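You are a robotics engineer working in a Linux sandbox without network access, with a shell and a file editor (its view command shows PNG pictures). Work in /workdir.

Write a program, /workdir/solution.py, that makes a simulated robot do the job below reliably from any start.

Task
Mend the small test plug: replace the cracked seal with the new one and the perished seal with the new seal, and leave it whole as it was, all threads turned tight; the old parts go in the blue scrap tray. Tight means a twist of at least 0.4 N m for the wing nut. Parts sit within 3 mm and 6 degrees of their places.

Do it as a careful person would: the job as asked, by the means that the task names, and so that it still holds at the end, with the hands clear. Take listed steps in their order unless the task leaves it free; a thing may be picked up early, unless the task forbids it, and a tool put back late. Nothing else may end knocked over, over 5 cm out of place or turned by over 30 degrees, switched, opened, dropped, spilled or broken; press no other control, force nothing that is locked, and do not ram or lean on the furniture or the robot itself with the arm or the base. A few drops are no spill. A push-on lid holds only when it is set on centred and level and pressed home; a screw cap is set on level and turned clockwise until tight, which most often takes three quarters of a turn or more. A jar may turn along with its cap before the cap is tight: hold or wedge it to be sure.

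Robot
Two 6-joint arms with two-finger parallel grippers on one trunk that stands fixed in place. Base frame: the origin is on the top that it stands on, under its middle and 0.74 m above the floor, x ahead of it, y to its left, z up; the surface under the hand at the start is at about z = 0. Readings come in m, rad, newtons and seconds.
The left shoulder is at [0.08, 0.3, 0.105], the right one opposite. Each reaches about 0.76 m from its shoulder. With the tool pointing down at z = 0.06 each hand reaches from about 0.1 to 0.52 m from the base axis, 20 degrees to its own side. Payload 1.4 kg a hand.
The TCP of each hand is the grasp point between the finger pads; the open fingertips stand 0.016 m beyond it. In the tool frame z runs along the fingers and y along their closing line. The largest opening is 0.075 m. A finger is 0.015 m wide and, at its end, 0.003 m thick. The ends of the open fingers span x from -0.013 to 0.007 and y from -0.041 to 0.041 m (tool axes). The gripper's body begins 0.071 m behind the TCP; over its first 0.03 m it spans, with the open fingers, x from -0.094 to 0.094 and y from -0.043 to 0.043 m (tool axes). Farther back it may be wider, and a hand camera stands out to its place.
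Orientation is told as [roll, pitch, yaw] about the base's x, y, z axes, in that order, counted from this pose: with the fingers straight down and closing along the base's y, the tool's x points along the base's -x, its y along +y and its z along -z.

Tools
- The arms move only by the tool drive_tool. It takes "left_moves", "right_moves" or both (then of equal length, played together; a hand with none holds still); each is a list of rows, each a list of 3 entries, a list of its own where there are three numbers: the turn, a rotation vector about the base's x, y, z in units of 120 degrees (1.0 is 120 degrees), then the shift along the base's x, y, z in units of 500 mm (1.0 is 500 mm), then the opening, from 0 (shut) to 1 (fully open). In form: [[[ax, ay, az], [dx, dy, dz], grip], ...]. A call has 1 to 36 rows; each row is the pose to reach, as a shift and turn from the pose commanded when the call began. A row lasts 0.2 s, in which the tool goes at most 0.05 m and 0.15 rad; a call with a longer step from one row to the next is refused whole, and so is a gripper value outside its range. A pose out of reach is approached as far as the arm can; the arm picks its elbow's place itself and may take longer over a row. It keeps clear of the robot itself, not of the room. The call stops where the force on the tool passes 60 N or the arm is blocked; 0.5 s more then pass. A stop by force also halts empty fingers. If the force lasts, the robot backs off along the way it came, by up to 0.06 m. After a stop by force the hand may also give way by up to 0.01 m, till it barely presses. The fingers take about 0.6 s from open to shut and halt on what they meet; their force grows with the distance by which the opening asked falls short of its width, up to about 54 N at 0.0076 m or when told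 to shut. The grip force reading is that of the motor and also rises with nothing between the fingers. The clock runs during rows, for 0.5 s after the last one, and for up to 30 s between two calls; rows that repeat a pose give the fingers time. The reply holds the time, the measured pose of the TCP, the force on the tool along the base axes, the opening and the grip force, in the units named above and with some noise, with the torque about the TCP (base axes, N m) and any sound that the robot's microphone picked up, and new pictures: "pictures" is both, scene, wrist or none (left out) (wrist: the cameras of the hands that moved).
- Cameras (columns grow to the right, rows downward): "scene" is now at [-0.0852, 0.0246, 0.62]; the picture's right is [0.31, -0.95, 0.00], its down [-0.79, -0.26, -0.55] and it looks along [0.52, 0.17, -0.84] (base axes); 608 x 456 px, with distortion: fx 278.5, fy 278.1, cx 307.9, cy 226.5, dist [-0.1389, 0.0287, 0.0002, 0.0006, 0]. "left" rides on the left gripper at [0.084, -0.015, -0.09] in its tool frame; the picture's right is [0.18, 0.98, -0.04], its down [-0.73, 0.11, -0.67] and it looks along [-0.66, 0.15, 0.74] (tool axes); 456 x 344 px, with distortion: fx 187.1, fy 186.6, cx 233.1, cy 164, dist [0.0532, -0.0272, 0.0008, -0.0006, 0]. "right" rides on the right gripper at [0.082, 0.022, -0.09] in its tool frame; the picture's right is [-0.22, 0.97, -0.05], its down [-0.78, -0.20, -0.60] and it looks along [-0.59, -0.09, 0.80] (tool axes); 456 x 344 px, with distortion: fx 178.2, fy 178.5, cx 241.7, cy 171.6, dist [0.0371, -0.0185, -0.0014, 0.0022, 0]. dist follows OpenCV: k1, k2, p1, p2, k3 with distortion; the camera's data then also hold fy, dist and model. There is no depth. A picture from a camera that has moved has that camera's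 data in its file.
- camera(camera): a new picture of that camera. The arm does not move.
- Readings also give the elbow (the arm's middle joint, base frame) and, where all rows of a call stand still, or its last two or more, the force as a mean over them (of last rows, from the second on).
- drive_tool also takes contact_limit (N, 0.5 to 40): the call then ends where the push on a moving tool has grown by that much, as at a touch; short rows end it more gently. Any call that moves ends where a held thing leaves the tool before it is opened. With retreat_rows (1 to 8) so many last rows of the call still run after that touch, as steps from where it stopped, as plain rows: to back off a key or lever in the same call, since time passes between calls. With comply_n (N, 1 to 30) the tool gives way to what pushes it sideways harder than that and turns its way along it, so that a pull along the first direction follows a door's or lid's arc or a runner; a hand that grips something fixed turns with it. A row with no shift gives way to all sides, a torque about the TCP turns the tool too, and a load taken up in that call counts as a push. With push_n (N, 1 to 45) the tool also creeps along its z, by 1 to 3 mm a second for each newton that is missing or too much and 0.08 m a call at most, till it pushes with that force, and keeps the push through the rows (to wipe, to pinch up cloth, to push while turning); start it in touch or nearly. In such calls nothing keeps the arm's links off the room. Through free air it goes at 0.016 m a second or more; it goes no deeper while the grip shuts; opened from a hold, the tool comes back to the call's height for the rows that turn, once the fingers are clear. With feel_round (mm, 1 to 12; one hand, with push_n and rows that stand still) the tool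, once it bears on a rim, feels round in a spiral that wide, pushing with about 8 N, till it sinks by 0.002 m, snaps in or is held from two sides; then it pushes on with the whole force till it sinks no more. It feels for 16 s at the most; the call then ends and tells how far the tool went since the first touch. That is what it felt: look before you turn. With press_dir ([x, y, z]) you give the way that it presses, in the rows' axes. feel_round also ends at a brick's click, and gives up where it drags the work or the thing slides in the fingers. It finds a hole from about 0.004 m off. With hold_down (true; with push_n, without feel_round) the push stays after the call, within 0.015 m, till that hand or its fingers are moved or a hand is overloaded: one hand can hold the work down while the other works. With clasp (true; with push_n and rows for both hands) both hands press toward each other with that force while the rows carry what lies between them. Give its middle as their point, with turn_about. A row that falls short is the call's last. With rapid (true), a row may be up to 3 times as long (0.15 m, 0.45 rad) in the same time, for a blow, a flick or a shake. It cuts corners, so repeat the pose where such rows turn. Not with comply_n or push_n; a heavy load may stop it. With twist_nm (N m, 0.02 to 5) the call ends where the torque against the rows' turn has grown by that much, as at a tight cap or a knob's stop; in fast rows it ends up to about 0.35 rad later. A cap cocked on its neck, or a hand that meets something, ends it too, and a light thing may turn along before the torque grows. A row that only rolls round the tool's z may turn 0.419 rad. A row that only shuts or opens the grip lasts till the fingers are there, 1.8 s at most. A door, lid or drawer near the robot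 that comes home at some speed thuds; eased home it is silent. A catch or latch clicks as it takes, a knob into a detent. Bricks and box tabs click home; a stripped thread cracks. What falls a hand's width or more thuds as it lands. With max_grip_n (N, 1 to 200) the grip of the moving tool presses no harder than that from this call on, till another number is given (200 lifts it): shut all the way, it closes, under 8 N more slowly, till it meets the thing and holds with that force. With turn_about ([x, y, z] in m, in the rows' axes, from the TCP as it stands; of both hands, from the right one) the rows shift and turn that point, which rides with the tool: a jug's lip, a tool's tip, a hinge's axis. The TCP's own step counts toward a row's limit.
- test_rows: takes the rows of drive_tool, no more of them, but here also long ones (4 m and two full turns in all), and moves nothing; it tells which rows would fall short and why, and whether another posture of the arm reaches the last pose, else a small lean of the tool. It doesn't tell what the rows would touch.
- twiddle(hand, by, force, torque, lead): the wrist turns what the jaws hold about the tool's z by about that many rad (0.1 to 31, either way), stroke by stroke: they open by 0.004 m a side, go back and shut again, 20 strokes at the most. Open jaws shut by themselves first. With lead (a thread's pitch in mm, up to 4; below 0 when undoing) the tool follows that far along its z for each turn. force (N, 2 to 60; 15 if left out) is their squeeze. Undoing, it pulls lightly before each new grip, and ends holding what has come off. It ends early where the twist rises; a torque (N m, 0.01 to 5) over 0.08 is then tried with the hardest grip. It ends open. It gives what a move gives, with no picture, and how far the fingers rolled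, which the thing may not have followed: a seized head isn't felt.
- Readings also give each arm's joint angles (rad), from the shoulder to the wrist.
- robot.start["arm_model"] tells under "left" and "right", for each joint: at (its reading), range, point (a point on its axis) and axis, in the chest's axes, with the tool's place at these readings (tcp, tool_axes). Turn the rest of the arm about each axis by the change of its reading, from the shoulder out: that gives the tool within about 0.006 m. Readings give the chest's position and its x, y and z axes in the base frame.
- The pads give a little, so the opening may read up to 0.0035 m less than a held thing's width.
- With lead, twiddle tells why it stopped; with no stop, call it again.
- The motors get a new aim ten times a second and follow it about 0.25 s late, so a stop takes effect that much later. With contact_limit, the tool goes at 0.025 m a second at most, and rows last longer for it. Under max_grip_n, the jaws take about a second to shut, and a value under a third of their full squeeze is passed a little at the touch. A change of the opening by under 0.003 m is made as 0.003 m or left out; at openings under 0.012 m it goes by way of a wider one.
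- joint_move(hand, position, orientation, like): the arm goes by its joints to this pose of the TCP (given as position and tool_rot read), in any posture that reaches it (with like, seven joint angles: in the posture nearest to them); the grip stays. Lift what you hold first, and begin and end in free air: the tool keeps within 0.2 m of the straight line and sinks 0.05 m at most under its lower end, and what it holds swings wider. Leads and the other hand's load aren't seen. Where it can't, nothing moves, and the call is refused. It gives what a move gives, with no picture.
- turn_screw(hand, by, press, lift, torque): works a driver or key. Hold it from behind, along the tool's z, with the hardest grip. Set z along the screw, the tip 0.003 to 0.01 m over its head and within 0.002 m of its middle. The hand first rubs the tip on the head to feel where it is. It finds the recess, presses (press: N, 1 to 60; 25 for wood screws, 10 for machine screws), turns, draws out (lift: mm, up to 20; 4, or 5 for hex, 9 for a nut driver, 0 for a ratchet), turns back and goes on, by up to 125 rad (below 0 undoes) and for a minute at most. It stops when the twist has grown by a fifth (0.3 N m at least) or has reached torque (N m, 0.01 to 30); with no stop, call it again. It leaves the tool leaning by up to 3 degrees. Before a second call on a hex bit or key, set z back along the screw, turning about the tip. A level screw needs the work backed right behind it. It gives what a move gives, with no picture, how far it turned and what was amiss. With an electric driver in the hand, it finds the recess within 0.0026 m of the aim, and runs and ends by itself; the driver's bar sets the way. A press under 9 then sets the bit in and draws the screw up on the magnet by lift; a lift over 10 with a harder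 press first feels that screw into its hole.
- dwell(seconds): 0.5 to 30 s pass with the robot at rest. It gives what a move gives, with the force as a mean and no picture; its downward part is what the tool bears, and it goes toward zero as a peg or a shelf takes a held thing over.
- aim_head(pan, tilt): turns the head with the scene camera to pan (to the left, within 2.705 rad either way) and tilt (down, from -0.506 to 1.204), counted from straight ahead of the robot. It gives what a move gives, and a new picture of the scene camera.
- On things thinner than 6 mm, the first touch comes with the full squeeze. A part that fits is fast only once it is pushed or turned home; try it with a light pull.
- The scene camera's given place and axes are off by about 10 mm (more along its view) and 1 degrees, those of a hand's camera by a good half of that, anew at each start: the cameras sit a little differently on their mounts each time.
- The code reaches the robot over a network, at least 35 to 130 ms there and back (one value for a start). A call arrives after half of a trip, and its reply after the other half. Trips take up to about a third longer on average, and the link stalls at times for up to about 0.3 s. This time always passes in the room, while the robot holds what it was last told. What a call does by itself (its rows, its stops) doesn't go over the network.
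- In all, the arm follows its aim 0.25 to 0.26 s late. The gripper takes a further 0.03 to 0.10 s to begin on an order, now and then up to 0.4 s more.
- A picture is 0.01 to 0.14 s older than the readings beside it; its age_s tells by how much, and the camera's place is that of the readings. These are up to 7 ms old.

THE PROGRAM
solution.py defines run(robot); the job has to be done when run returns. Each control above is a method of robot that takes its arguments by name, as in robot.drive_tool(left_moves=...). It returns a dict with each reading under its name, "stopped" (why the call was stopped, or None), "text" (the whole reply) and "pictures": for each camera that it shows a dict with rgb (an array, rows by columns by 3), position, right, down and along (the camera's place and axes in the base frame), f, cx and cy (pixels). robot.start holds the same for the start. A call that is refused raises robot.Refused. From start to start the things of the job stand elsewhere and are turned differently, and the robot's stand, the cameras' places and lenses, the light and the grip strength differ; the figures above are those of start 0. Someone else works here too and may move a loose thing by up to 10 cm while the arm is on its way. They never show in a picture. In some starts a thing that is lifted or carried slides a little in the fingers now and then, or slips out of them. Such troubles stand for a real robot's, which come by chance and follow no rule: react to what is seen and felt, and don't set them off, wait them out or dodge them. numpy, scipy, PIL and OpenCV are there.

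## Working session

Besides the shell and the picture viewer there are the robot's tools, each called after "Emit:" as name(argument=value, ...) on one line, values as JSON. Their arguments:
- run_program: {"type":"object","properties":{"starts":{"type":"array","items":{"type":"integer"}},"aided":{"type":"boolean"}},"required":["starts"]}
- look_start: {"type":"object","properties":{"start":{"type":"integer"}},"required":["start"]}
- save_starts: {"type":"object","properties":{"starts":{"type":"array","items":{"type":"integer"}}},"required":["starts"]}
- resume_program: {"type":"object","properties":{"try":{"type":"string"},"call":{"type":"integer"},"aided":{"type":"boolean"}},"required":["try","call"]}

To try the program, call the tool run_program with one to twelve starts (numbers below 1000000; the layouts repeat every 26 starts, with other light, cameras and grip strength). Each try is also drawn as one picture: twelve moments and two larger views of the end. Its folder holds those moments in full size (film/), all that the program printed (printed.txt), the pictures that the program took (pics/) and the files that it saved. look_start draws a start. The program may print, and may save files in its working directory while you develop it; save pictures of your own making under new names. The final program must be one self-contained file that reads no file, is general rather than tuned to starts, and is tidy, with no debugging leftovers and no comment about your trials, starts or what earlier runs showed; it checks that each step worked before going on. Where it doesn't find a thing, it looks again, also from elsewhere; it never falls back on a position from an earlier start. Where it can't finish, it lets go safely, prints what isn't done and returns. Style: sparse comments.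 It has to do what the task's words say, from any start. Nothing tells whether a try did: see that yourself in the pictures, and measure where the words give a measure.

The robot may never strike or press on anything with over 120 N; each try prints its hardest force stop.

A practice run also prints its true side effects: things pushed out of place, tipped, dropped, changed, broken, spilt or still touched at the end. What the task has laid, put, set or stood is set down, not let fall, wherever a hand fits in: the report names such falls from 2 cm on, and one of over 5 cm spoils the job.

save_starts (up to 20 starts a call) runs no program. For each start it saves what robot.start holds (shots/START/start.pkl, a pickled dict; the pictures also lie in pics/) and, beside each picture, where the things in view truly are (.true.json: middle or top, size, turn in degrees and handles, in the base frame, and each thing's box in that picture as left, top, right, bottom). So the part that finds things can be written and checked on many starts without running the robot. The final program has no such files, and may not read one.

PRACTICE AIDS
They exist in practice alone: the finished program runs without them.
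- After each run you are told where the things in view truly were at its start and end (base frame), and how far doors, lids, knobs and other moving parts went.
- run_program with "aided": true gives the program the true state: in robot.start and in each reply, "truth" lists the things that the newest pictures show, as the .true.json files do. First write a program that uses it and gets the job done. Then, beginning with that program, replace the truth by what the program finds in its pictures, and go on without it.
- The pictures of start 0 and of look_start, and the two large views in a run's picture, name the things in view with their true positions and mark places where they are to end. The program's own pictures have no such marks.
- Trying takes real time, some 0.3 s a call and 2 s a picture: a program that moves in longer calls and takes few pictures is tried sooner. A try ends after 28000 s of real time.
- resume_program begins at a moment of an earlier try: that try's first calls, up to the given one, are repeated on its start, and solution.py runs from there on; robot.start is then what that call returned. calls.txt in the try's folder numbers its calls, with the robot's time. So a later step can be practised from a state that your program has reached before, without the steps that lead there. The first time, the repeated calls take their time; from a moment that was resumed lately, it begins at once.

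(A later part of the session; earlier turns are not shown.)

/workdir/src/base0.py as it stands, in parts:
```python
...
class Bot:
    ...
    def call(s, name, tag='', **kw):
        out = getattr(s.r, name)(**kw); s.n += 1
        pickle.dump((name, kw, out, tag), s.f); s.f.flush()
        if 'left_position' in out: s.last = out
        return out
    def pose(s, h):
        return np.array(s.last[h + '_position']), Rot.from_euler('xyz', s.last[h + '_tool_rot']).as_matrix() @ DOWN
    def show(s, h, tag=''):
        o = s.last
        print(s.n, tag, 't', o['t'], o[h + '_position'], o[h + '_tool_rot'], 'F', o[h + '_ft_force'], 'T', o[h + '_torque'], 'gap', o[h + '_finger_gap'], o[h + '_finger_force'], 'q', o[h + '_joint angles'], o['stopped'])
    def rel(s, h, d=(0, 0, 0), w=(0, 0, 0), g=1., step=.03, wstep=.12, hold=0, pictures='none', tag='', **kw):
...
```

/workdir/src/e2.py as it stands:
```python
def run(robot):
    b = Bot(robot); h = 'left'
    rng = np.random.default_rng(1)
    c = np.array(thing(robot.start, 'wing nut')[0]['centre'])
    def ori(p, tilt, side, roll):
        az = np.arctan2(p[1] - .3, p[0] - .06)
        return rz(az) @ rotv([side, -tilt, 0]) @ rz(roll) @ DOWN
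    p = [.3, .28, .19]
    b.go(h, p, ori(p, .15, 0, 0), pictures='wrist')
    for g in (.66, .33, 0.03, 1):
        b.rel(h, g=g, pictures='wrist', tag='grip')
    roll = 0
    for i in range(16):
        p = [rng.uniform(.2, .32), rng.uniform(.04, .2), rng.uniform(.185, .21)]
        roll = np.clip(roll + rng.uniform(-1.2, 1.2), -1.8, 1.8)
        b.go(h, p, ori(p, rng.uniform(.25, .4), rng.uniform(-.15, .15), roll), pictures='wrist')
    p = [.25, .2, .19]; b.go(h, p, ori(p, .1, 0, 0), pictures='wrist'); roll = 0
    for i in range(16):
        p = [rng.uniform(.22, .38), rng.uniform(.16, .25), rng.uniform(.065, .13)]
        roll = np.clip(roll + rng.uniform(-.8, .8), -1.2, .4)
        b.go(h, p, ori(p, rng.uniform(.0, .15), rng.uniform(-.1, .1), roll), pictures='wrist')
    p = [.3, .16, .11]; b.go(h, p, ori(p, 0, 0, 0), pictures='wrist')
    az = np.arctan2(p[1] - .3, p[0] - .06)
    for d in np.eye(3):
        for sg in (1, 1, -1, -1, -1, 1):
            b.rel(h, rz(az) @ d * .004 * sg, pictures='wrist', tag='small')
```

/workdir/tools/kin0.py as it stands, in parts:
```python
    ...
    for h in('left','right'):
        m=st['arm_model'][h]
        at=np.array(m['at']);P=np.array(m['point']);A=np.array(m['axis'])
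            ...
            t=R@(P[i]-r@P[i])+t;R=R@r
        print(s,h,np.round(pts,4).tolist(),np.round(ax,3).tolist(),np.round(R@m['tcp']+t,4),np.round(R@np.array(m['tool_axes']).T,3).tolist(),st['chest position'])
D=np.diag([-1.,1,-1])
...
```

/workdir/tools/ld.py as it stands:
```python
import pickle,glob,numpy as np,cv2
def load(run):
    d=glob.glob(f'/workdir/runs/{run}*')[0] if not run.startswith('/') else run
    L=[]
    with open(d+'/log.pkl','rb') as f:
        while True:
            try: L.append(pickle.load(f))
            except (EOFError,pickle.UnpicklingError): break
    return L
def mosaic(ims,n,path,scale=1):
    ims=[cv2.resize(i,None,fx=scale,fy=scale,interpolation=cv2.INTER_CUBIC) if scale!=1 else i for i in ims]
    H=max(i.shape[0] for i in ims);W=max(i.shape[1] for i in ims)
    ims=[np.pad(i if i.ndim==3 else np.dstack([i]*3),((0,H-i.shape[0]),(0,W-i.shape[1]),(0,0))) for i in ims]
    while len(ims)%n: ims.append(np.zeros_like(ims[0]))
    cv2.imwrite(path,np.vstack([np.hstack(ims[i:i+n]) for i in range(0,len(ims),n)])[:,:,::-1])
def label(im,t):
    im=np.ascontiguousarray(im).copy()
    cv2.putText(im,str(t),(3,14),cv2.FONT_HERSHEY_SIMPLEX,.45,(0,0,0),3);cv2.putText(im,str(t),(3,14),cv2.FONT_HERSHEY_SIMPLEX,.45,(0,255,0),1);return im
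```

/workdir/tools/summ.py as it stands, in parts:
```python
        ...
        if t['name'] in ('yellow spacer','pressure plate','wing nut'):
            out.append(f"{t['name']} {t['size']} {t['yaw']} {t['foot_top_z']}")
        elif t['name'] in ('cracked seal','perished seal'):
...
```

```bash
cd /workdir; cat > src/geo.py <<'E'
import cv2
import numpy as np
from scipy import ndimage, optimize
from scipy.spatial.transform import Rotation

cv2.setNumThreads(1)

DOWN = np.diag([-1.0, 1.0, -1.0])
UP = np.array([0.0, 0.0, 1.0])
SPAN = 0.075        # widest opening
TIP = 0.016         # fingertips beyond the TCP


def rotv(v):
    return cv2.Rodrigues(np.asarray(v, float))[0]


def logr(R):
    return Rotation.from_matrix(R).as_rotvec()


def rz(a):
    return rotv([0.0, 0.0, a])


def norm(v):
    return float(np.linalg.norm(v))


def wrap(a, period=2 * np.pi):
    return (a + period / 2) % period - period / 2


def skew(v):
    v = np.asarray(v)
    S = np.zeros(v.shape + (3,))
    S[..., 0, 1], S[..., 0, 2], S[..., 1, 2] = -v[..., 2], v[..., 1], -v[..., 0]
    return S - np.swapaxes(S, -1, -2)


class Pose:
    def __init__(self, R=np.eye(3), p=np.zeros(3)):
        self.R, self.p = np.array(R, float), np.array(p, float)

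    def __matmul__(self, other):
        return Pose(self.R @ other.R, self.R @ other.p + self.p)

    def __call__(self, points):
        return np.asarray(points) @ self.R.T + self.p

    def inv(self):
        return Pose(self.R.T, -self.R.T @ self.p)

    def nudged(self, d):
        return Pose(rotv(d[3:6]) @ self.R, self.p + d[:3])

    def minus(self, other):
        return np.r_[self.p - other.p, logr(self.R @ other.R.T)]


class Lens:
    def __init__(self, picture):
        self.f = np.array([picture["f"], picture.get("fy", picture["f"])])
        self.c = np.array([picture["cx"], picture["cy"]])
        self.dist = np.array(picture.get("dist", np.zeros(5)), float)
        self.size = np.array(picture["rgb"].shape[1::-1])
        k1, k2, _, _, k3 = self.dist
        r = np.linspace(0, 3, 600)
        bent = r * (1 + k1 * r**2 + k2 * r**4 + k3 * r**6)
        flat = np.nonzero(np.diff(bent) < 0.1 * r[1])[0]
        n = flat[0] if len(flat) else len(r)
        self.r, self.bent = r[:n], bent[:n]

    def _tangential(self, x, y):
        p1, p2 = self.dist[2:4]
        r2 = x * x + y * y
        return 2 * p1 * x * y + p2 * (r2 + 2 * x * x), p1 * (r2 + 2 * y * y) + 2 * p2 * x * y

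    def pixels(self, points):
        z = np.maximum(points[..., 2], 1e-4)
        x, y = points[..., 0] / z, points[..., 1] / z
        r2 = x * x + y * y
        k1, k2, _, _, k3 = self.dist
        gain = np.where(r2 < self.r[-1] ** 2, 1 + r2 * (k1 + r2 * (k2 + r2 * k3)), 1.5)
        tx, ty = self._tangential(np.clip(x, -3, 3), np.clip(y, -3, 3))
        return np.stack([x * gain + tx, y * gain + ty], -1) * self.f + self.c

    def rays(self, pixels):
        seen = (np.asarray(pixels, float) - self.c) / self.f
        xy = seen
        for _ in range(3):
            radial = seen - np.stack(self._tangential(xy[..., 0], xy[..., 1]), -1)
            bent = np.maximum(np.linalg.norm(radial, axis=-1, keepdims=True), 1e-9)
            xy = radial * np.interp(bent, self.bent, self.r) / bent
        return np.concatenate([xy, np.ones_like(xy[..., :1])], -1)

    def inside(self, pixels, margin=0):
        return np.all((pixels >= margin) & (pixels <= self.size - 1 - margin), -1)


def camera_pose(picture):
    u, _, vt = np.linalg.svd(np.array([picture["right"], picture["down"], picture["along"]]).T)
    return Pose(u @ vt, picture["position"])


class View:
    """A picture with the pose of its camera."""

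    def __init__(self, picture, pose=None):
        self.rgb = np.ascontiguousarray(picture["rgb"])
        self.lens = Lens(picture)
        self.pose = pose or camera_pose(picture)
        self.hidden = np.zeros(self.rgb.shape[:2], bool)

    def pixels(self, points):
        return self.lens.pixels(self.pose.inv()(points))

    def on_level(self, pixels, z):
        d = self.lens.rays(pixels) @ self.pose.R.T
        return self.pose.p + d * (z - self.pose.p[2]) / np.minimum(d[..., 2:], -1e-3)


class Chain:
    """Kinematics of one arm."""

    def __init__(self, model, chest):
        use = [i for i, axis in enumerate(model["axis"]) if norm(axis) > 0.5]
        self.use = use
        self.at = np.array(model["at"])[use]
        self.limits = np.array(model["range"])[use]
        self.points = np.array(model["point"])[use] + chest
        self.axes = np.array([np.array(model["axis"][i]) / norm(model["axis"][i]) for i in use])
        u, _, vt = np.linalg.svd(np.array(model["tool_axes"]).T)
        self.tool = Pose(u @ vt, np.array(model["tcp"]) + chest)
        self.foot = self.points[0, :2]

    def forward(self, q):
        T, points, axes = Pose(), [], []
        for point, axis, angle in zip(self.points, self.axes, q - self.at):
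            points.append(T(point))
            axes.append(T.R @ axis)
            R = rotv(axis * angle)
            T = T @ Pose(R, point - R @ point)
        T = T @ self.tool
        axes = np.array(axes)
        return T, np.vstack([np.cross(axes, T.p - np.array(points)).T, axes.T])
E
cat > src/loc0.py <<'E'
from geo import *
CELL = 0.00125
def blur(a, s): return cv2.GaussianBlur(a, (0, 0), s)
def hull_mask(shape, px):
    m = np.zeros(shape, np.uint8)
    cv2.fillConvexPoly(m, cv2.convexHull(np.clip(px, -3000, 3000).round().astype(np.int32)), 1)
    return m > 0
def hand_mask(view, mount, gap):
    m = np.zeros(view.rgb.shape[:2], bool)
    for s in (-1, 1):
        P = [[x, s * (gap / 2 + y), z] for z, xs, ys in ((.024, (-.015, .015), (-.006, .01)), (-.075, (-.05, .03), (-.006, .04))) for x in xs for y in ys]
        m |= hull_mask(m.shape, view.lens.pixels(mount.inv()(np.array(P))))
    P = [[x, y, z] for x in (-.09, .0) for y in (-.07, .07) for z in (-.065, -.12)]
    m |= hull_mask(m.shape, view.lens.pixels(mount.inv()(np.array(P))))
    return m
def wood_mask(view):
    L = np.log(blur(view.rgb.astype(np.float32), 1.2) + 6)
    chroma = np.dstack([L[..., 0] - L[..., 1], L[..., 1] - L[..., 2]])
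    light = L.mean(2)
    v, u = np.mgrid[0:L.shape[0]:4, 0:L.shape[1]:4]
    d = view.lens.rays(np.dstack([u, v])) @ view.pose.R.T
    ok = (d[..., 2] < -.6 * np.linalg.norm(d, axis=2)) & ~view.hidden[v, u] & (chroma[v, u].sum(2) > .2)
    mid = np.median(chroma[v, u][ok], 0); lm = np.median(light[v, u][ok])
    m = (np.abs(chroma[..., 0] - mid[0]) < .14) & (np.abs(chroma[..., 1] - mid[1]) < .1 + .3 * mid[1]) & (light > lm - 1.) & ~view.hidden
    m = cv2.morphologyEx(m.astype(np.uint8), cv2.MORPH_CLOSE, np.ones((4, 4)))
    return cv2.erode(m, np.ones((5, 5)))
class Ortho:
    def __init__(s, view):
        if not hasattr(view, 'wood'):
            view.wood = wood_mask(view); view.grey = np.log(blur(view.rgb.astype(np.float32).mean(2), .5) + 10)
        p = view.pose.p
        rad = min(p[2] * 2., .36)
        s.lo = np.floor((p[:2] - rad) / CELL).astype(int); n = int(2 * rad / CELL) // 4 * 4
        g = (np.arange(n // 4) * 4 + 1.5)
        X = np.dstack(list(np.meshgrid((g + s.lo[0]) * CELL, (g + s.lo[1]) * CELL)) + [np.zeros((n // 4, n // 4))])
        px = cv2.resize(np.clip(view.pixels(X), -1e4, 1e4).astype(np.float32), (n, n), interpolation=cv2.INTER_LINEAR)
        m = cv2.remap(view.wood, px, None, cv2.INTER_NEAREST) * cv2.circle(np.zeros((n, n), np.uint8), (n // 2, n // 2), n // 2 - 3, 1, -1)
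        im = cv2.remap(view.grey, px, None, cv2.INTER_LINEAR, borderMode=cv2.BORDER_REPLICATE)
        m = m.astype(np.float32)
        band = (blur(im * m, .9) / (blur(m, .9) + 1e-6) - blur(im * m, 4) / (blur(m, 4) + 1e-6)) * m
        s.im = band / np.sqrt(blur(band * band, 5) / (blur(m, 5) + 1e-6) + 1e-4); s.m = m
        s.pose = view.pose
    def rays(s, cells):
        c = s.pose.inv()(np.c_[cells * CELL, np.zeros(len(cells))])
        return c / c[:, 2:]
def match(A, B, reach, half=14, stride=16):
    """patches of A found in B -> global cells in A, in B, information"""
    cover = cv2.blur(A.m, (2 * half + 1,) * 2); coverB = cv2.blur(B.m, (2 * half + 1,) * 2)
    out = []; off = A.lo - B.lo; w = half + reach; nB = len(B.im)
    for y in range(half, len(A.im) - half, stride):
        for x in range(half, len(A.im) - half, stride):
            xb, yb = x + off[0], y + off[1]
            if cover[y, x] < .75 or min(xb, yb) < w or max(xb, yb) >= nB - w or coverB[yb, xb] < .65: continue
            t = A.im[y - half:y + half + 1, x - half:x + half + 1]
            c = cv2.matchTemplate(B.im[yb - w:yb + w + 1, xb - w:xb + w + 1], t, cv2.TM_CCORR_NORMED)
            _, best, _, (i, j) = cv2.minMaxLoc(c)
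            if best < .5 or min(i, j) == 0 or max(i, j) == 2 * reach: continue
            n = c[j - 1:j + 2, i - 1:i + 2].astype(float)
            g = np.array([n[1, 2] - n[1, 0], n[2, 1] - n[0, 1]]) / 2
            xy = -(n[2, 2] + n[0, 0] - n[0, 2] - n[2, 0]) / 4
            H = np.array([[2 * best - n[1, 0] - n[1, 2], xy], [xy, 2 * best - n[0, 1] - n[2, 1]]])
            if np.linalg.det(H) < 1e-4: continue
            d = np.linalg.solve(H, g)
            if np.abs(d).max() > 1.2: continue
            a = np.array([x, y]) + A.lo
            out.append((a, a + [i - reach, j - reach] + d, np.linalg.cholesky(H * 30 * best / (1.05 - best)).T))
    if not out: return None
    a, b, W = map(np.array, zip(*out))
    ra, rb = A.rays(a), B.rays(b)
    J = np.stack([(B.rays(b + e) - rb)[:, :2] for e in np.eye(2)], 2)
    return ra, rb, W @ np.linalg.inv(J)
def transfer(Pa, Pb, ra, rb, W):
    d = ra @ Pa.R.T
    X = Pa.p - d * Pa.p[2] / d[:, 2:]
    M = np.eye(3) - (d / d[:, 2:])[:, :, None] * UP
    c = (X - Pb.p) @ Pb.R
    uv = c[:, :2] / c[:, 2:]
    P = np.concatenate([np.broadcast_to(np.eye(2), (len(c), 2, 2)), -uv[:, :, None]], 2) / c[:, 2, None, None]
    G = W @ P @ Pb.R.T
    GM = G @ M
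    return (W @ (uv - rb[:, :2])[:, :, None])[:, :, 0], np.concatenate([GM, -GM @ skew(X - Pa.p)], 2), np.concatenate([-G, G @ skew(X - Pb.p)], 2)
E
cat > tools/ba0.py <<'E'
import sys,time;sys.path.insert(0,'/workdir/src')
from ld import *
from loc0 import *
np.set_printoptions(precision=2,suppress=True,linewidth=200)
def toolpose(o,h): return Pose(Rotation.from_euler('xyz',o[h+'_tool_rot']).as_matrix()@DOWN,o[h+'_position'])
def ba(V,links,free,scales,sig=np.array([.01]*3+[.05]*3)):
    idx={k:i for i,k in enumerate(free)}
    for sc in scales:
        H=np.zeros((6*len(free),)*2);g=np.zeros(6*len(free));E=[]
        for k,i in idx.items():
            s=slice(6*i,6*i+6);H[s,s]+=np.diag(sig**-2.);g[s]+=V[k].pose.minus(V[k].prior)/sig**2
        for a,b,m in links:
            if a not in idx and b not in idx: continue
            r,Ja,Jb=transfer(V[a].pose,V[b].pose,*m)
            e=np.linalg.norm(r,axis=1);E.append(e);w=1/(1+(e/sc)**2)
            r=(r*w[:,None]).ravel();Js=[(idx[k],(J*w[:,None,None]).reshape(-1,6)) for k,J in((a,Ja),(b,Jb)) if k in idx]
            for i,Ji in Js:
                g[6*i:6*i+6]+=Ji.T@r
                for j,Jj in Js: H[6*i:6*i+6,6*j:6*j+6]+=Ji.T@Jj
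        d=-np.linalg.solve(H,g)
        for k,i in idx.items(): V[k].pose=V[k].pose.nudged(d[6*i:6*i+6])
    return np.concatenate(E) if E else np.zeros(0)
def overlap(A,B):
    lo=np.maximum(A.lo,B.lo);hi=np.minimum(A.lo+len(A.m),B.lo+len(B.m))
    if (hi<=lo).any(): return 0
    c=lambda O:O.m[lo[1]-O.lo[1]:hi[1]-O.lo[1]:4,lo[0]-O.lo[0]:hi[0]-O.lo[0]:4]
    return (c(A)*c(B)).sum()
def solve(run,h='left'):
    L=load(run);V=[];links=[]
    z0=[t for t in L[0][2]['truth'] if t['name']=='leaflet'][0]['foot_top_z'][0]
    for n,(name,kw,o,tag) in enumerate(L):
        if h not in o.get('pictures',{}): continue
        v=View(o['pictures'][h]);v.o=o;v.n=n;v.tag=tag;v.read=camera_pose(o['pictures'][h]);mount=toolpose(o,h).inv()@v.pose
        v.pose.p[2]-=z0;v.prior=v.pose
        v.hidden=hand_mask(v,mount,o[h+'_finger_gap'])
        k=len(V);V.append(v);t=time.time()
        if k:
            for reach,sc in((16,[60,30,20,10,6,4]),(4,[6,3,3])):
                v.ortho=Ortho(v)
                best=sorted(range(k),key=lambda j:-overlap(v.ortho,V[j].ortho))
                best=best[:2]+best[2:len(best)*2//3:max(1,k//6)][:3]
                new=[(k,j,m) for j in best for m in [match(v.ortho,V[j].ortho,reach)] if m is not None]
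                e=ba(V,new,[k],sc)
            links+=new
            if k<6 or k%10==0:
                ba(V,links,range(k+1),[3,3,3])
                for u in V: u.ortho=Ortho(u)
            if k<8 or k%8==0: print(n,len(e),(e<3).mean().round(2),np.median(e).round(2),v.pose.minus(v.prior)*np.repeat([1e3,57.3],3),round(time.time()-t,2))
        v.ortho=Ortho(v)
    ba(V,links,range(len(V)),[3,3,3])
    return L,V,links,z0
if __name__=='__main__':
  for run in sys.argv[1:]:
    L,V,links,z0=solve(run)
    mosaic([x for v in V[5:45:10] for x in (v.rgb//2+v.rgb//2*v.wood[...,None],np.clip(128+50*v.ortho.im,0,255).astype(np.uint8))],4,'/workdir/view/a.png',.75)
    for v in V: del v.ortho
    pickle.dump((L[0][2],V,links,z0),open(f'/tmp/ba_{run}.pkl','wb'))
E
cd tools; python3 ba0.py 004_start7 004_start12 004_start22 2>&1 | tail -45; python3 - <<'E'
import re
s=open('ld.py').read()
s=s.replace("glob.glob(f'/workdir/runs/{run}*')[0]","sorted(glob.glob(f'/workdir/runs/{run}*'))[0]")
open('ld.py','w').write(s)
E
```

```text
1 167 0.68 1.89 [ 0.94  0.85 -1.17  1.85  0.08  0.28] 0.13
2 415 1.0 0.76 [ 0.52  0.72 -0.62  2.06  0.13  0.24] 0.21
3 473 1.0 0.72 [ 0.43  0.23 -0.4   2.06  0.11  0.16] 0.23
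4 498 1.0 0.63 [ 0.23  0.3  -0.26  2.06  0.1   0.12] 0.25
5 753 1.0 0.63 [ 0.27  0.19 -0.18  2.05  0.12  0.08] 0.34
6 533 1.0 0.81 [ 1.57  5.6  -4.77  2.09 -0.39  0.39] 0.2
7 469 0.99 0.8 [ 0.04  6.87 -1.65  2.21 -1.4   0.56] 0.18
8 672 0.99 0.85 [ 2.92  3.93 -1.08  2.11 -1.49  0.31] 0.23
16 777 0.99 0.8 [ 3.28  7.92 -5.11  2.17 -1.95  0.22] 0.26
24 627 1.0 0.74 [-0.44 -2.32  2.68  2.41 -0.44 -0.47] 0.24
32 545 0.99 0.79 [-1.28 -0.68  3.19  2.17 -0.53 -0.35] 0.21
40 782 0.99 0.74 [ 2.29 -0.07  1.65  2.2  -1.29 -0.35] 0.87
48 934 1.0 0.69 [ 2.66  0.38  2.13  2.3  -1.11 -0.22] 0.32
56 1033 1.0 0.7 [ 1.7  -0.02  1.82  2.32 -1.1  -0.37] 0.31
1 121 0.99 0.93 [-2.27  3.14  0.01 -0.02 -0.58  0.35] 0.09
2 345 1.0 0.5 [-1.75  1.88 -0.08  0.14 -0.67  0.2 ] 0.18
3 426 1.0 0.41 [-1.35  1.49 -0.13  0.15 -0.68  0.19] 0.22
4 445 1.0 0.37 [-1.03  1.29 -0.11  0.16 -0.66  0.18] 0.24
5 680 1.0 0.4 [-0.9   0.9  -0.11  0.16 -0.67  0.08] 0.32
6 422 1.0 0.78 [ 0.83 -4.03  3.65 -0.64 -0.16 -0.03] 0.17
7 298 0.99 0.86 [-10.76  -1.34  -1.85  -0.1   -0.57   0.35] 0.14
8 418 0.97 0.96 [-10.79   3.56  -2.52   0.19  -0.92   0.16] 0.18
16 572 0.98 0.79 [-13.42  -4.59  -0.96   0.31  -0.26  -0.17] 0.21
24 440 0.98 0.72 [ 3.1  -7.52 -1.95  0.59 -0.61 -0.07] 0.19
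32 372 0.99 0.74 [ 2.6  -8.67 -3.74  0.38 -0.92  0.08] 0.17
40 579 0.98 0.72 [-3.61 -2.35 -3.12  0.68 -1.09  0.22] 0.83
48 738 1.0 0.57 [-3.46 -2.38 -2.96  0.73 -1.08  0.14] 0.27
56 790 1.0 0.56 [-3.56 -2.38 -2.66  0.78 -1.04 -0.05] 0.28
1 103 0.99 0.79 [-0.76 -0.67 -0.16  0.03  0.2   0.03] 0.09
2 265 0.99 0.64 [-0.57 -0.8  -0.11  0.07  0.2  -0.07] 0.16
3 314 1.0 0.48 [-0.57 -0.66 -0.14  0.04  0.17 -0.09] 0.18
4 327 1.0 0.5 [-0.4  -0.67 -0.1   0.05  0.19 -0.08] 0.19
5 472 0.99 0.55 [-0.47 -0.27 -0.17  0.03  0.16 -0.01] 0.25
6 202 0.98 0.71 [ 2.11 -0.89 -0.88  0.53  0.13 -0.09] 0.11
7 109 0.98 0.73 [ 1.07 -0.23 -2.25  0.85  0.02  0.14] 0.08
8 115 0.99 0.81 [-0.77 -1.64 -2.29  0.87 -0.25  0.19] 0.09
16 317 0.99 0.82 [ 1.22 -1.48 -1.24  1.05 -0.34 -0.35] 0.14
24 365 1.0 0.65 [ 1.25  0.56  0.78  0.04  0.22 -0.07] 0.16
32 188 1.0 0.56 [ 2.14  0.64 -0.16 -0.05  0.33 -0.29] 0.11
40 455 0.97 0.65 [ 1.29 -0.4  -0.38  0.26  0.07  0.03] 0.85
48 482 1.0 0.62 [ 1.08  0.06 -0.23  0.26  0.12 -0.01] 0.19
56 371 0.99 0.72 [ 0.31 -0.91 -0.15  0.34  0.21 -0.16] 0.18
```

View /workdir/view/a.png

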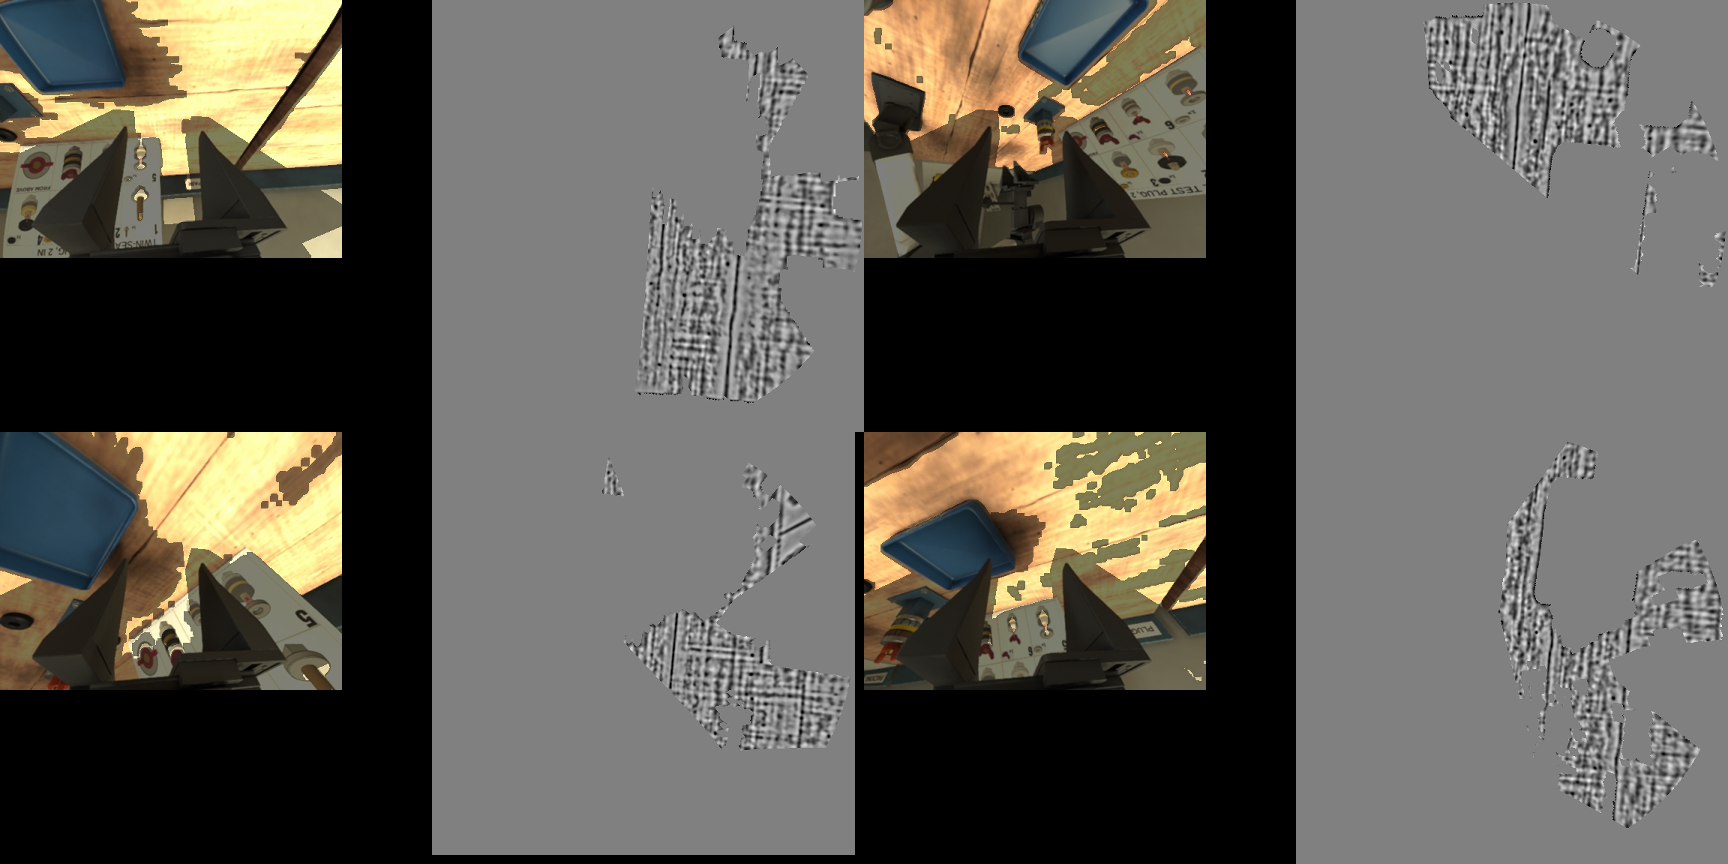

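```bash
cd /workdir/tools; python3 ba0.py 004_start1 | tail -3; cat > an0.py <<'E'
from ba0 import *
for run in sys.argv[1:]:
    st,V,links,z0=pickle.load(open(f'/tmp/ba_{run}.pkl','rb'))
    ch=Chain(st['arm_model']['left'],[0,0,.105])
    # encoder angles vs reported pose
    D=[];Q=[];M=[]
    for v in V:
        q=np.array(v.o['left_joint angles'])[ch.use];T,J=ch.forward(q);D.append(toolpose(v.o,'left').minus(T));M.append(toolpose(v.o,'left').inv()@v.read);Q.append(q)
    U=np.repeat([1e3,57.3],3)
    print(run,'fk vs read',np.mean(D,0)*U,np.std(D,0)*U)
    m0=M[0].nudged(np.mean([m.minus(M[0]) for m in M],0));print(' mount scatter',np.std([m.minus(m0) for m in M],0)*U)
    for i,v in enumerate(V):
        for _ in range(2):
            T,J=ch.forward(Q[i]);Q[i]=Q[i]+np.linalg.solve(J,(v.read@m0.inv()).minus(T))
    Q=np.array(Q)
    def errs(x):
        out=[];X=m0.nudged(x[:6]).inv()
        for v,q in zip(V,Q):
            Tw=Pose(rz(x[8])@v.pose.R,rz(x[8])@(v.pose.p-[.25,.15,0])*(1+x[9])+[.25+x[6],.15+x[7],z0+x[10]])@X
            T,J=ch.forward(q+x[11:17]);out.append(np.linalg.solve(J,Tw.minus(T)))
        return np.array(out)
    sig=np.array([.005]*3+[.01]*3+[1,1,1,1,.0005]+[.02]*6)
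    r=optimize.least_squares(lambda x:np.r_[errs(x)[5:40].ravel()/.004,x/sig],np.zeros(17))
    x=r.x;E=errs(x);sd=np.sqrt(np.diag(np.linalg.inv(r.jac.T@r.jac)))
    print(' mount',x[:6]*U,'world',x[6:8]*1e3,x[8]*57.3,'scale%',x[9]*100,sd[9]*100,'off',x[11:]*57.3,'\n resid',E[5:40].std(0)*57.3)
    if run==sys.argv[1]:
        for i in range(len(V)): print(i,E[i]*57.3,(Q[i]-Q[i-1])*57.3,Q[i])
E
python3 an0.py 004_start7 004_start12 004_start22 004_start1
```

```text
40 339 0.98 0.82 [ 2.82  0.93  2.89  3.41  2.12 -0.03] 0.77
48 518 0.99 0.75 [ 2.64  0.54  3.06  3.38  2.27 -0.15] 0.21
56 558 1.0 0.75 [ 1.87  0.59  3.15  3.5   2.31 -0.24] 0.22
004_start7 fk vs read [ 0.1  -0.03  0.01 -0.01 -0.   -0.  ] [0.22 0.24 0.24 0.06 0.06 0.06]
 mount scatter [0.17 0.15 0.17 0.05 0.06 0.03]
 mount [  1.03   0.04 -11.71   0.11   0.37  -0.  ] world [1.14 1.81] 0.32005831315626726 scale% 4.622022388182471 0.15277195650393616 off [ 0.   -0.12 -0.26  0.29  2.69 -0.02] 
 resid [0.22 0.1  0.22 0.12 0.24 0.11]
0 [-0.09  0.26 -0.54  0.26 -0.46 -0.1 ] [-29.99  14.59 -20.15   6.21  -0.82   0.26] [0.01 0.45 1.33 1.38 1.57 0.01]
1 [-0.27  0.07 -0.34  0.22 -0.51 -0.12] [  4.06 -28.19  14.8    3.56   0.26  -0.75] [ 0.08 -0.04  1.59  1.45  1.57 -0.  ]
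2 [-0.31  0.04 -0.31  0.27 -0.41 -0.13] [ 0.09 -0.13  0.24 -0.02 -0.1   0.  ] [ 0.08 -0.05  1.59  1.45  1.57 -0.  ]
3 [-0.21  0.05 -0.34  0.27 -0.41 -0.07] [-0.11 -0.12  0.23  0.   -0.01 -0.08] [ 0.08 -0.05  1.6   1.45  1.57 -0.01]
4 [-0.23  0.01 -0.32  0.27 -0.41 -0.09] [ 0.02 -0.    0.03 -0.02  0.01  0.03] [ 0.08 -0.05  1.6   1.45  1.57 -0.  ]
5 [-0.21  0.05 -0.36  0.3  -0.42 -0.1 ] [-0.03 -0.    0.    0.    0.   -0.01] [ 0.08 -0.05  1.6   1.45  1.57 -0.  ]
6 [ 0.02  0.   -0.14  0.18  0.07  0.14] [ 10.95 -15.07  15.06  -7.54  -4.69  49.78] [ 0.27 -0.31  1.86  1.31  1.49  0.86]
7 [ 0.18 -0.14  0.27 -0.04  0.31  0.04] [ 24.71  18.53 -20.07  -3.37   5.34 -51.55] [ 0.7   0.01  1.51  1.26  1.58 -0.04]
8 [ 0.27 -0.15  0.16 -0.11  0.2   0.18] [ -2.12 -13.08  12.34   5.99  -1.36  -6.35] [ 0.66 -0.22  1.72  1.36  1.56 -0.15]
9 [ 0.02 -0.07  0.44 -0.15  0.25  0.06] [ 26.58   6.2   -3.83  -2.78  12.18 -21.34] [ 1.13 -0.11  1.66  1.31  1.77 -0.52]
10 [ 0.24  0.11 -0.15  0.11  0.02  0.13] [-21.73   3.8   -2.38   1.22  -0.13 -28.85] [ 0.75 -0.04  1.62  1.33  1.77 -1.02]
11 [ 0.01  0.04  0.26 -0.06  0.21 -0.07] [15.97  5.61 -7.37 -2.89 -0.92 32.67] [ 1.03  0.06  1.49  1.28  1.75 -0.45]
12 [ 0.3   0.08  0.31 -0.21  0.26  0.18] [ 12.38 -25.43  24.51   2.49   2.02 -47.17] [ 1.24 -0.39  1.92  1.33  1.79 -1.28]
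13 [ 0.08  0.07  0.12 -0.03  0.11 -0.04] [-12.54  15.   -12.82  -3.02  -4.05  -7.47] [ 1.02 -0.13  1.69  1.27  1.72 -1.41]
14 [ 0.44 -0.08  0.24 -0.13  0.22  0.11] [ -4.65 -11.12   6.27   7.76   0.62  41.92] [ 0.94 -0.32  1.8   1.41  1.73 -0.67]
15 [-0.04 -0.16  0.45 -0.15  0.33 -0.12] [  2.71  15.   -13.65  -8.05  -8.93  36.87] [ 0.99 -0.06  1.56  1.27  1.57 -0.03]
16 [ 0.41 -0.03  0.25 -0.05  0.64 -0.01] [-6.37  3.35 -1.77 -2.07 -6.02 24.92] [ 0.88 -0.    1.53  1.23  1.47  0.4 ]
17 [ 0.51 -0.22  0.36 -0.18  0.4   0.25] [-20.33 -19.92  17.21   8.88   1.99  55.42] [ 0.52 -0.35  1.83  1.39  1.5   1.37]
18 [-0.07 -0.06 -0.02  0.23  0.03 -0.01] [  8.01  20.63 -18.36  -6.73  11.28 -52.32] [0.66 0.01 1.51 1.27 1.7  0.46]
19 [ 0.07 -0.14  0.09 -0.01  0.06 -0.02] [-13.22  -8.62   8.08  -0.55 -12.27 -35.68] [ 0.43 -0.14  1.65  1.26  1.48 -0.16]
20 [ 0.06 -0.03  0.18 -0.12  0.17  0.09] [ 25.85  15.66 -16.62   4.17   3.   -40.17] [ 0.88  0.13  1.36  1.33  1.53 -0.87]
21 [-0.14  0.18  0.04  0.01 -0.02  0.02] [  4.2  -11.59  16.93  -3.47   3.59 -45.37] [ 0.96 -0.07  1.66  1.27  1.6  -1.66]
22 [ 0.2  -0.03 -0.08 -0.02  0.01 -0.01] [-26.71  -2.01  -0.75  12.92  -0.97  94.62] [ 0.49 -0.1   1.65  1.5   1.58 -0.01]
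23 [ 0.09  0.01 -0.08  0.07  0.03 -0.04] [ -7.59  -6.99  29.07 -21.71  -1.86  16.59] [ 0.36 -0.22  2.15  1.12  1.55  0.28]
24 [ 0.04  0.06 -0.22  0.03 -0.13 -0.01] [ -7.88  25.94 -32.15   6.88  -2.37 -12.22] [0.22 0.23 1.59 1.24 1.51 0.07]
25 [-0.15  0.04 -0.3   0.15 -0.35  0.08] [ 12.68   9.43  -4.13  -2.05   6.63 -31.85] [ 0.44  0.39  1.52  1.2   1.62 -0.49]
26 [-0.15  0.18 -0.23  0.09  0.05  0.01] [  4.65 -12.87  15.16  -6.01  -2.53  -7.71] [ 0.52  0.17  1.78  1.1   1.58 -0.62]
27 [ 0.02  0.18 -0.26 -0.05 -0.14  0.06] [ -9.05  -9.43   4.74   5.88  -1.32 -10.53] [ 0.37  0.    1.87  1.2   1.55 -0.8 ]
28 [-0.34  0.02  0.11 -0.21 -0.11 -0.04] [ 24.37  -9.66  15.8   -4.35   1.68 -11.65] [ 0.79 -0.17  2.14  1.12  1.58 -1.01]
29 [-0.1   0.04 -0.25  0.07 -0.43 -0.23] [-24.57  23.51 -31.72   5.82   4.89  19.64] [ 0.36  0.25  1.59  1.23  1.67 -0.66]
30 [-0.36  0.07 -0.18  0.11 -0.09 -0.07] [ 1.84 -4.2  15.48 -8.06 -9.32 -4.02] [ 0.39  0.17  1.86  1.08  1.51 -0.73]
31 [-0.33 -0.07 -0.03 -0.04 -0.33 -0.23] [-5.32 -9.14  5.57  0.03 -0.28 21.47] [ 0.3   0.01  1.96  1.09  1.5  -0.36]
32 [-0.15  0.05 -0.26  0.12 -0.32 -0.12] [  0.53  20.77 -24.57   7.15   6.3   30.71] [0.31 0.38 1.53 1.21 1.61 0.18]
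33 [-0.15  0.02 -0.04  0.02 -0.13  0.01] [ 10.16 -26.82  31.39  -5.92   2.88  11.94] [ 0.49 -0.09  2.07  1.11  1.66  0.38]
34 [ 0.03 -0.12  0.    0.02 -0.2  -0.01] [ -8.75  11.3  -14.61   2.63   0.25 -13.85] [0.34 0.1  1.82 1.15 1.67 0.14]
35 [ 0.01 -0.07 -0.05  0.01 -0.14  0.01] [ -3.49 -16.64  11.44   3.48  -6.05 -14.77] [ 0.27 -0.19  2.02  1.21  1.56 -0.11]
36 [-0.35 -0.14  0.06  0.   -0.1  -0.13] [  7.4    6.98   4.57 -14.56  -2.29  -1.19] [ 0.4  -0.06  2.1   0.96  1.52 -0.14]
37 [ 0.04  0.05 -0.24 -0.07 -0.19 -0.13] [ -7.57  18.49 -20.97  10.9    0.32  25.63] [0.27 0.26 1.73 1.15 1.53 0.31]
38 [-0.2   0.09 -0.26  0.23 -0.19  0.  ] [  2.23   2.56 -14.9    5.15   3.45   3.24] [0.31 0.3  1.47 1.24 1.59 0.37]
39 [-0.31  0.11 -0.2  -0.05  0.05 -0.02] [ 12.47  -6.2   12.07   1.72  -0.47 -20.52] [0.53 0.19 1.68 1.27 1.58 0.01]
40 [-0.07  0.01 -0.12 -0.18 -0.04 -0.02] [-0.07  0.5  -1.02  0.25  0.09 -0.17] [0.53 0.2  1.67 1.27 1.58 0.01]
41 [-0.18  0.01 -0.13 -0.1  -0.02 -0.01] [ 0.1   1.08 -1.31  0.2  -0.02 -0.02] [0.53 0.22 1.64 1.28 1.58 0.01]
42 [-0.19  0.08 -0.13 -0.03 -0.04 -0.  ] [ 0.   -0.06  0.26 -0.05  0.02 -0.02] [0.53 0.22 1.65 1.28 1.58 0.01]
43 [-0.04  0.14 -0.2   0.03 -0.02  0.  ] [-0.13 -0.99  1.24 -0.05 -0.02 -0.01] [0.53 0.2  1.67 1.28 1.58 0.01]
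44 [-0.22  0.15 -0.16 -0.05 -0.04 -0.04] [ 0.17 -0.86  0.91  0.07  0.03  0.04] [0.53 0.19 1.69 1.28 1.58 0.01]
45 [-0.12  0.11 -0.24 -0.04 -0.03 -0.02] [-0.08  0.16 -0.51 -0.   -0.01 -0.08] [0.53 0.19 1.68 1.28 1.58 0.01]
46 [-0.07  0.07 -0.19  0.05 -0.02 -0.  ] [-0.38  0.06 -0.1  -0.07 -0.   -0.68] [ 0.52  0.19  1.67  1.28  1.58 -0.01]
47 [ 0.03  0.11 -0.27  0.06 -0.05 -0.  ] [-0.83 -0.02  0.05  0.01  0.01 -0.69] [ 0.51  0.19  1.68  1.28  1.58 -0.02]
48 [-0.28  0.09 -0.22  0.02 -0.05 -0.09] [ 0.3   0.02 -0.04  0.04 -0.    0.21] [ 0.51  0.19  1.68  1.28  1.58 -0.01]
49 [-0.25  0.06 -0.18  0.04 -0.04 -0.07] [ 0.83 -0.02  0.01 -0.05  0.    0.65] [ 0.53  0.19  1.68  1.28  1.58 -0.  ]
50 [-0.32  0.12 -0.22  0.03 -0.03 -0.13] [ 0.68 -0.06  0.04  0.   -0.02  0.78] [0.54 0.19 1.68 1.28 1.58 0.01]
51 [ 0.08  0.09 -0.21 -0.01 -0.03  0.03] [-0.39  0.02  0.    0.03  0.   -0.29] [0.53 0.19 1.68 1.28 1.58 0.01]
52 [ 0.05  0.03 -0.1  -0.04 -0.04  0.01] [-0.06  0.06 -0.43  0.61  0.01  0.  ] [0.53 0.19 1.67 1.29 1.58 0.01]
53 [ 0.04  0.15 -0.21 -0.14 -0.03 -0.02] [-0.06 -0.11 -1.01  1.07 -0.01 -0.04] [0.53 0.19 1.65 1.31 1.58 0.  ]
54 [-0.02  0.05 -0.14  0.03 -0.03 -0.04] [ 0.08  0.1   0.39 -0.6   0.01  0.03] [0.53 0.19 1.66 1.29 1.58 0.01]
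55 [-0.16  0.12 -0.23  0.11 -0.03 -0.07] [ 0.13 -0.05  0.67 -0.66 -0.01  0.03] [0.53 0.19 1.67 1.28 1.58 0.01]
56 [-0.04  0.07 -0.17  0.05 -0.02 -0.04] [-0.11  0.02  0.85 -0.85 -0.   -0.01] [0.53 0.19 1.68 1.27 1.58 0.01]
57 [-0.04  0.08 -0.22 -0.04 -0.03 -0.02] [-0.02  0.   -0.18  0.41 -0.01 -0.04] [0.53 0.19 1.68 1.28 1.58 0.  ]
004_start12 fk vs read [-0.01 -0.08 -0.08 -0.    0.01 -0.  ] [0.22 0.21 0.21 0.05 0.07 0.06]
 mount scatter [0.16 0.17 0.17 0.04 0.05 0.04]
 mount [ 4.38 -5.65  6.01 -0.19  0.93 -0.42] world [-1.73 -2.66] 2.8372584249457353 scale% -3.5129376144515696 0.14197627905165006 off [ 0.   -0.22  0.16 -1.25  1.06  2.3 ] 
 resid [0.25 0.11 0.26 0.13 0.25 0.1 ]
004_start22 fk vs read [-0.06 -0.09  0.04 -0.01  0.01 -0.01] [0.23 0.21 0.21 0.04 0.06 0.06]
 mount scatter [0.13 0.16 0.16 0.04 0.05 0.04]
 mount [-0.05 -2.94  2.07  0.16  0.09  0.26] world [-1.39 -0.22] -0.7529686601370271 scale% -0.6484436006476261 0.14779861117239917 off [-0.    0.03 -0.35  0.57  0.33 -0.69] 
 resid [0.23 0.12 0.22 0.1  0.21 0.13]
004_start1 fk vs read [ 0.07  0.02  0.06 -0.01 -0.01  0.01] [0.24 0.23 0.24 0.05 0.06 0.07]
 mount scatter [0.17 0.16 0.16 0.04 0.05 0.04]
 mount [-0.9   2.39  4.17 -0.89  0.07  0.09] world [-0.92  6.  ] -0.37990139706851456 scale% 1.7059300350901079 0.15272542524680616 off [-0.    1.22 -1.47  4.1   1.15 -0.63] 
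 resid [1.01 1.05 1.53 0.97 0.62 0.93]
```

```bash
cd /workdir/tools; cat > an1.py <<'E'
from ba0 import *
def fix(r,x):
    xy=r[:,:2];r2=(xy**2).sum(1,keepdims=True)
    return np.c_[xy*(1+x[0]+np.array([x[5],-x[5]])+x[3]*r2+x[4]*r2*r2)+x[1:3],r[:,2]]
for run in sys.argv[1:]:
    st,V,links,z0=pickle.load(open(f'/tmp/ba_{run}.pkl','rb'))
    n=len(V);x=np.zeros(6);sig=np.array([.01]*3+[.05]*3)
    for it in range(5):
        H=np.zeros((6*n+6,)*2);g=np.zeros(6*n+6);E=[];per=[[] for _ in V]
        for i in range(n):
            s=slice(6*i,6*i+6);H[s,s]+=np.diag(sig**-2.);g[s]+=V[i].pose.minus(V[i].prior)/sig**2
        for a,b,(ra,rb,W) in links:
            f=lambda x:transfer(V[a].pose,V[b].pose,fix(ra,x),fix(rb,x),W/(1+x[0]+2*x[3]*(rb[:,:2]**2).sum(1)+3*x[4]*(rb[:,:2]**2).sum(1)**2)[:,None,None])
            r,Ja,Jb=f(x);Jx=np.stack([(f(x+1e-5*e)[0]-r)/1e-5 for e in np.eye(6)],2)
            e=np.linalg.norm(r,axis=1);E.append(e);w=1/(1+(e/3)**2);per[a].append(e)
            r=(r*w[:,None]).ravel();Js=[(k,(J*w[:,None,None]).reshape(-1,6)) for k,J in((a,Ja),(b,Jb),(n,Jx))]
            for i,Ji in Js:
                g[6*i:6*i+6]+=Ji.T@r
                for j,Jj in Js: H[6*i:6*i+6,6*j:6*j+6]+=Ji.T@Jj
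        d=-np.linalg.solve(H,g)
        for i in range(n): V[i].pose=V[i].pose.nudged(d[6*i:6*i+6])
        x+=d[-6:]
        if it in(0,4):print(run,np.median(np.concatenate(E)).round(3),x*100,V[0].lens.f,V[0].lens.dist)
    print([(i,len(np.concatenate(e)),float((np.concatenate(e)<3).mean().round(2))) if e else (i,0) for i,e in enumerate(per) if not e or (np.concatenate(e)<3).mean()<.9 or len(np.concatenate(e))<100])
E
python3 an1.py 004_start7 004_start12 004_start22 004_start1
```

```text
004_start7 0.742 [-0.05  0.2   0.23 -0.03  0.01  0.01] [148.8 149.3] [ 0.1  -0.02  0.    0.    0.  ]
004_start7 0.702 [-0.04  0.24  0.27 -0.03  0.01  0.01] [148.8 149.3] [ 0.1  -0.02  0.    0.    0.  ]
[(0, 0)]
004_start12 0.649 [-0.01  0.21  0.24 -0.    0.01  0.  ] [165.8 165.7] [ 0.05 -0.01  0.    0.    0.  ]
004_start12 0.588 [-0.01  0.23  0.28 -0.01  0.01  0.01] [165.8 165.7] [ 0.05 -0.01  0.    0.    0.  ]
[(0, 0)]
004_start22 0.701 [-0.09  0.21  0.16 -0.04  0.01 -0.01] [165.8 165.4] [ 0.06 -0.02 -0.    0.    0.  ]
004_start22 0.664 [-0.1   0.25  0.21 -0.05  0.01 -0.01] [165.8 165.4] [ 0.06 -0.02 -0.    0.    0.  ]
[(0, 0), (9, 74, 1.0), (36, 60, 0.98)]
004_start1 0.803 [ 0.06  0.21  0.4  -0.06  0.03  0.04] [170.9 170.7] [ 0.04 -0.01 -0.    0.    0.  ]
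004_start1 0.792 [ 0.08  0.25  0.5  -0.08  0.04  0.05] [170.9 170.7] [ 0.04 -0.01 -0.    0.    0.  ]
[(0, 0), (6, 9, 0.67), (7, 25, 0.52), (11, 30, 0.67), (19, 84, 0.75), (23, 114, 0.89), (28, 172, 0.83)]
```

```bash
cd /workdir/tools; sed -i 's/self.c = np.array(\[picture\["cx"\], picture\["cy"\]\])/self.c = np.array([picture["cx"], picture["cy"]]) - 0.5/' ../src/geo.py; (python3 ba0.py 004_start7 004_start12 >/dev/null &  python3 ba0.py 004_start22 004_start1 | tail -14; wait); python3 - <<'E'
from ba0 import *
ims=[]
for run in ('004_start1','004_start7','004_start12'):
    st,V,links,z0=pickle.load(open(f'/tmp/ba_{run}.pkl','rb'))
    ims+=[label(v.rgb//2+v.rgb//2*v.wood[...,None],i) for i in (5,6,7,11) for v in [V[i]]]
mosaic(ims,4,'/workdir/view/a.png')
E
```

```text
1 124 0.66 2.25 [ 0.99  0.34 -2.14  1.49  3.53  0.2 ] 0.14
2 332 1.0 0.88 [ 0.51  0.15 -1.3   1.53  3.51  0.1 ] 0.21
3 354 1.0 0.81 [ 0.28 -0.17 -0.96  1.66  3.56 -0.02] 0.23
4 398 1.0 0.7 [ 0.23  0.06 -0.76  1.57  3.55  0.03] 0.27
5 568 0.99 0.78 [ 0.16  0.1  -0.64  1.55  3.55  0.06] 0.34
6 42 0.6 2.64 [-18.66  27.15  18.82  -2.81  -0.24  -0.76] 0.16
7 19 0.74 1.52 [-23.86  21.23 -13.76  -1.55  -3.78   0.39] 0.15
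8 95 0.63 2.24 [-17.48  11.01 -16.98  -0.2   -2.63   0.32] 0.18
16 551 0.57 2.39 [ 0.29  4.04  1.17  2.03 -0.68  0.26] 0.25
24 208 0.58 2.22 [ -1.07 -12.54   9.53   3.05   3.95   0.02] 0.17
32 231 0.72 1.49 [-1.89 -4.87  7.67  2.53  3.11 -0.05] 0.19
40 428 1.0 0.82 [ 2.23 -0.84  6.81  3.34  2.35  0.03] 1.02
48 495 0.97 0.73 [ 1.94 -1.17  6.94  3.31  2.48 -0.09] 0.25
56 584 1.0 0.75 [ 1.3  -0.22  6.57  3.44  2.5  -0.24] 0.25
```

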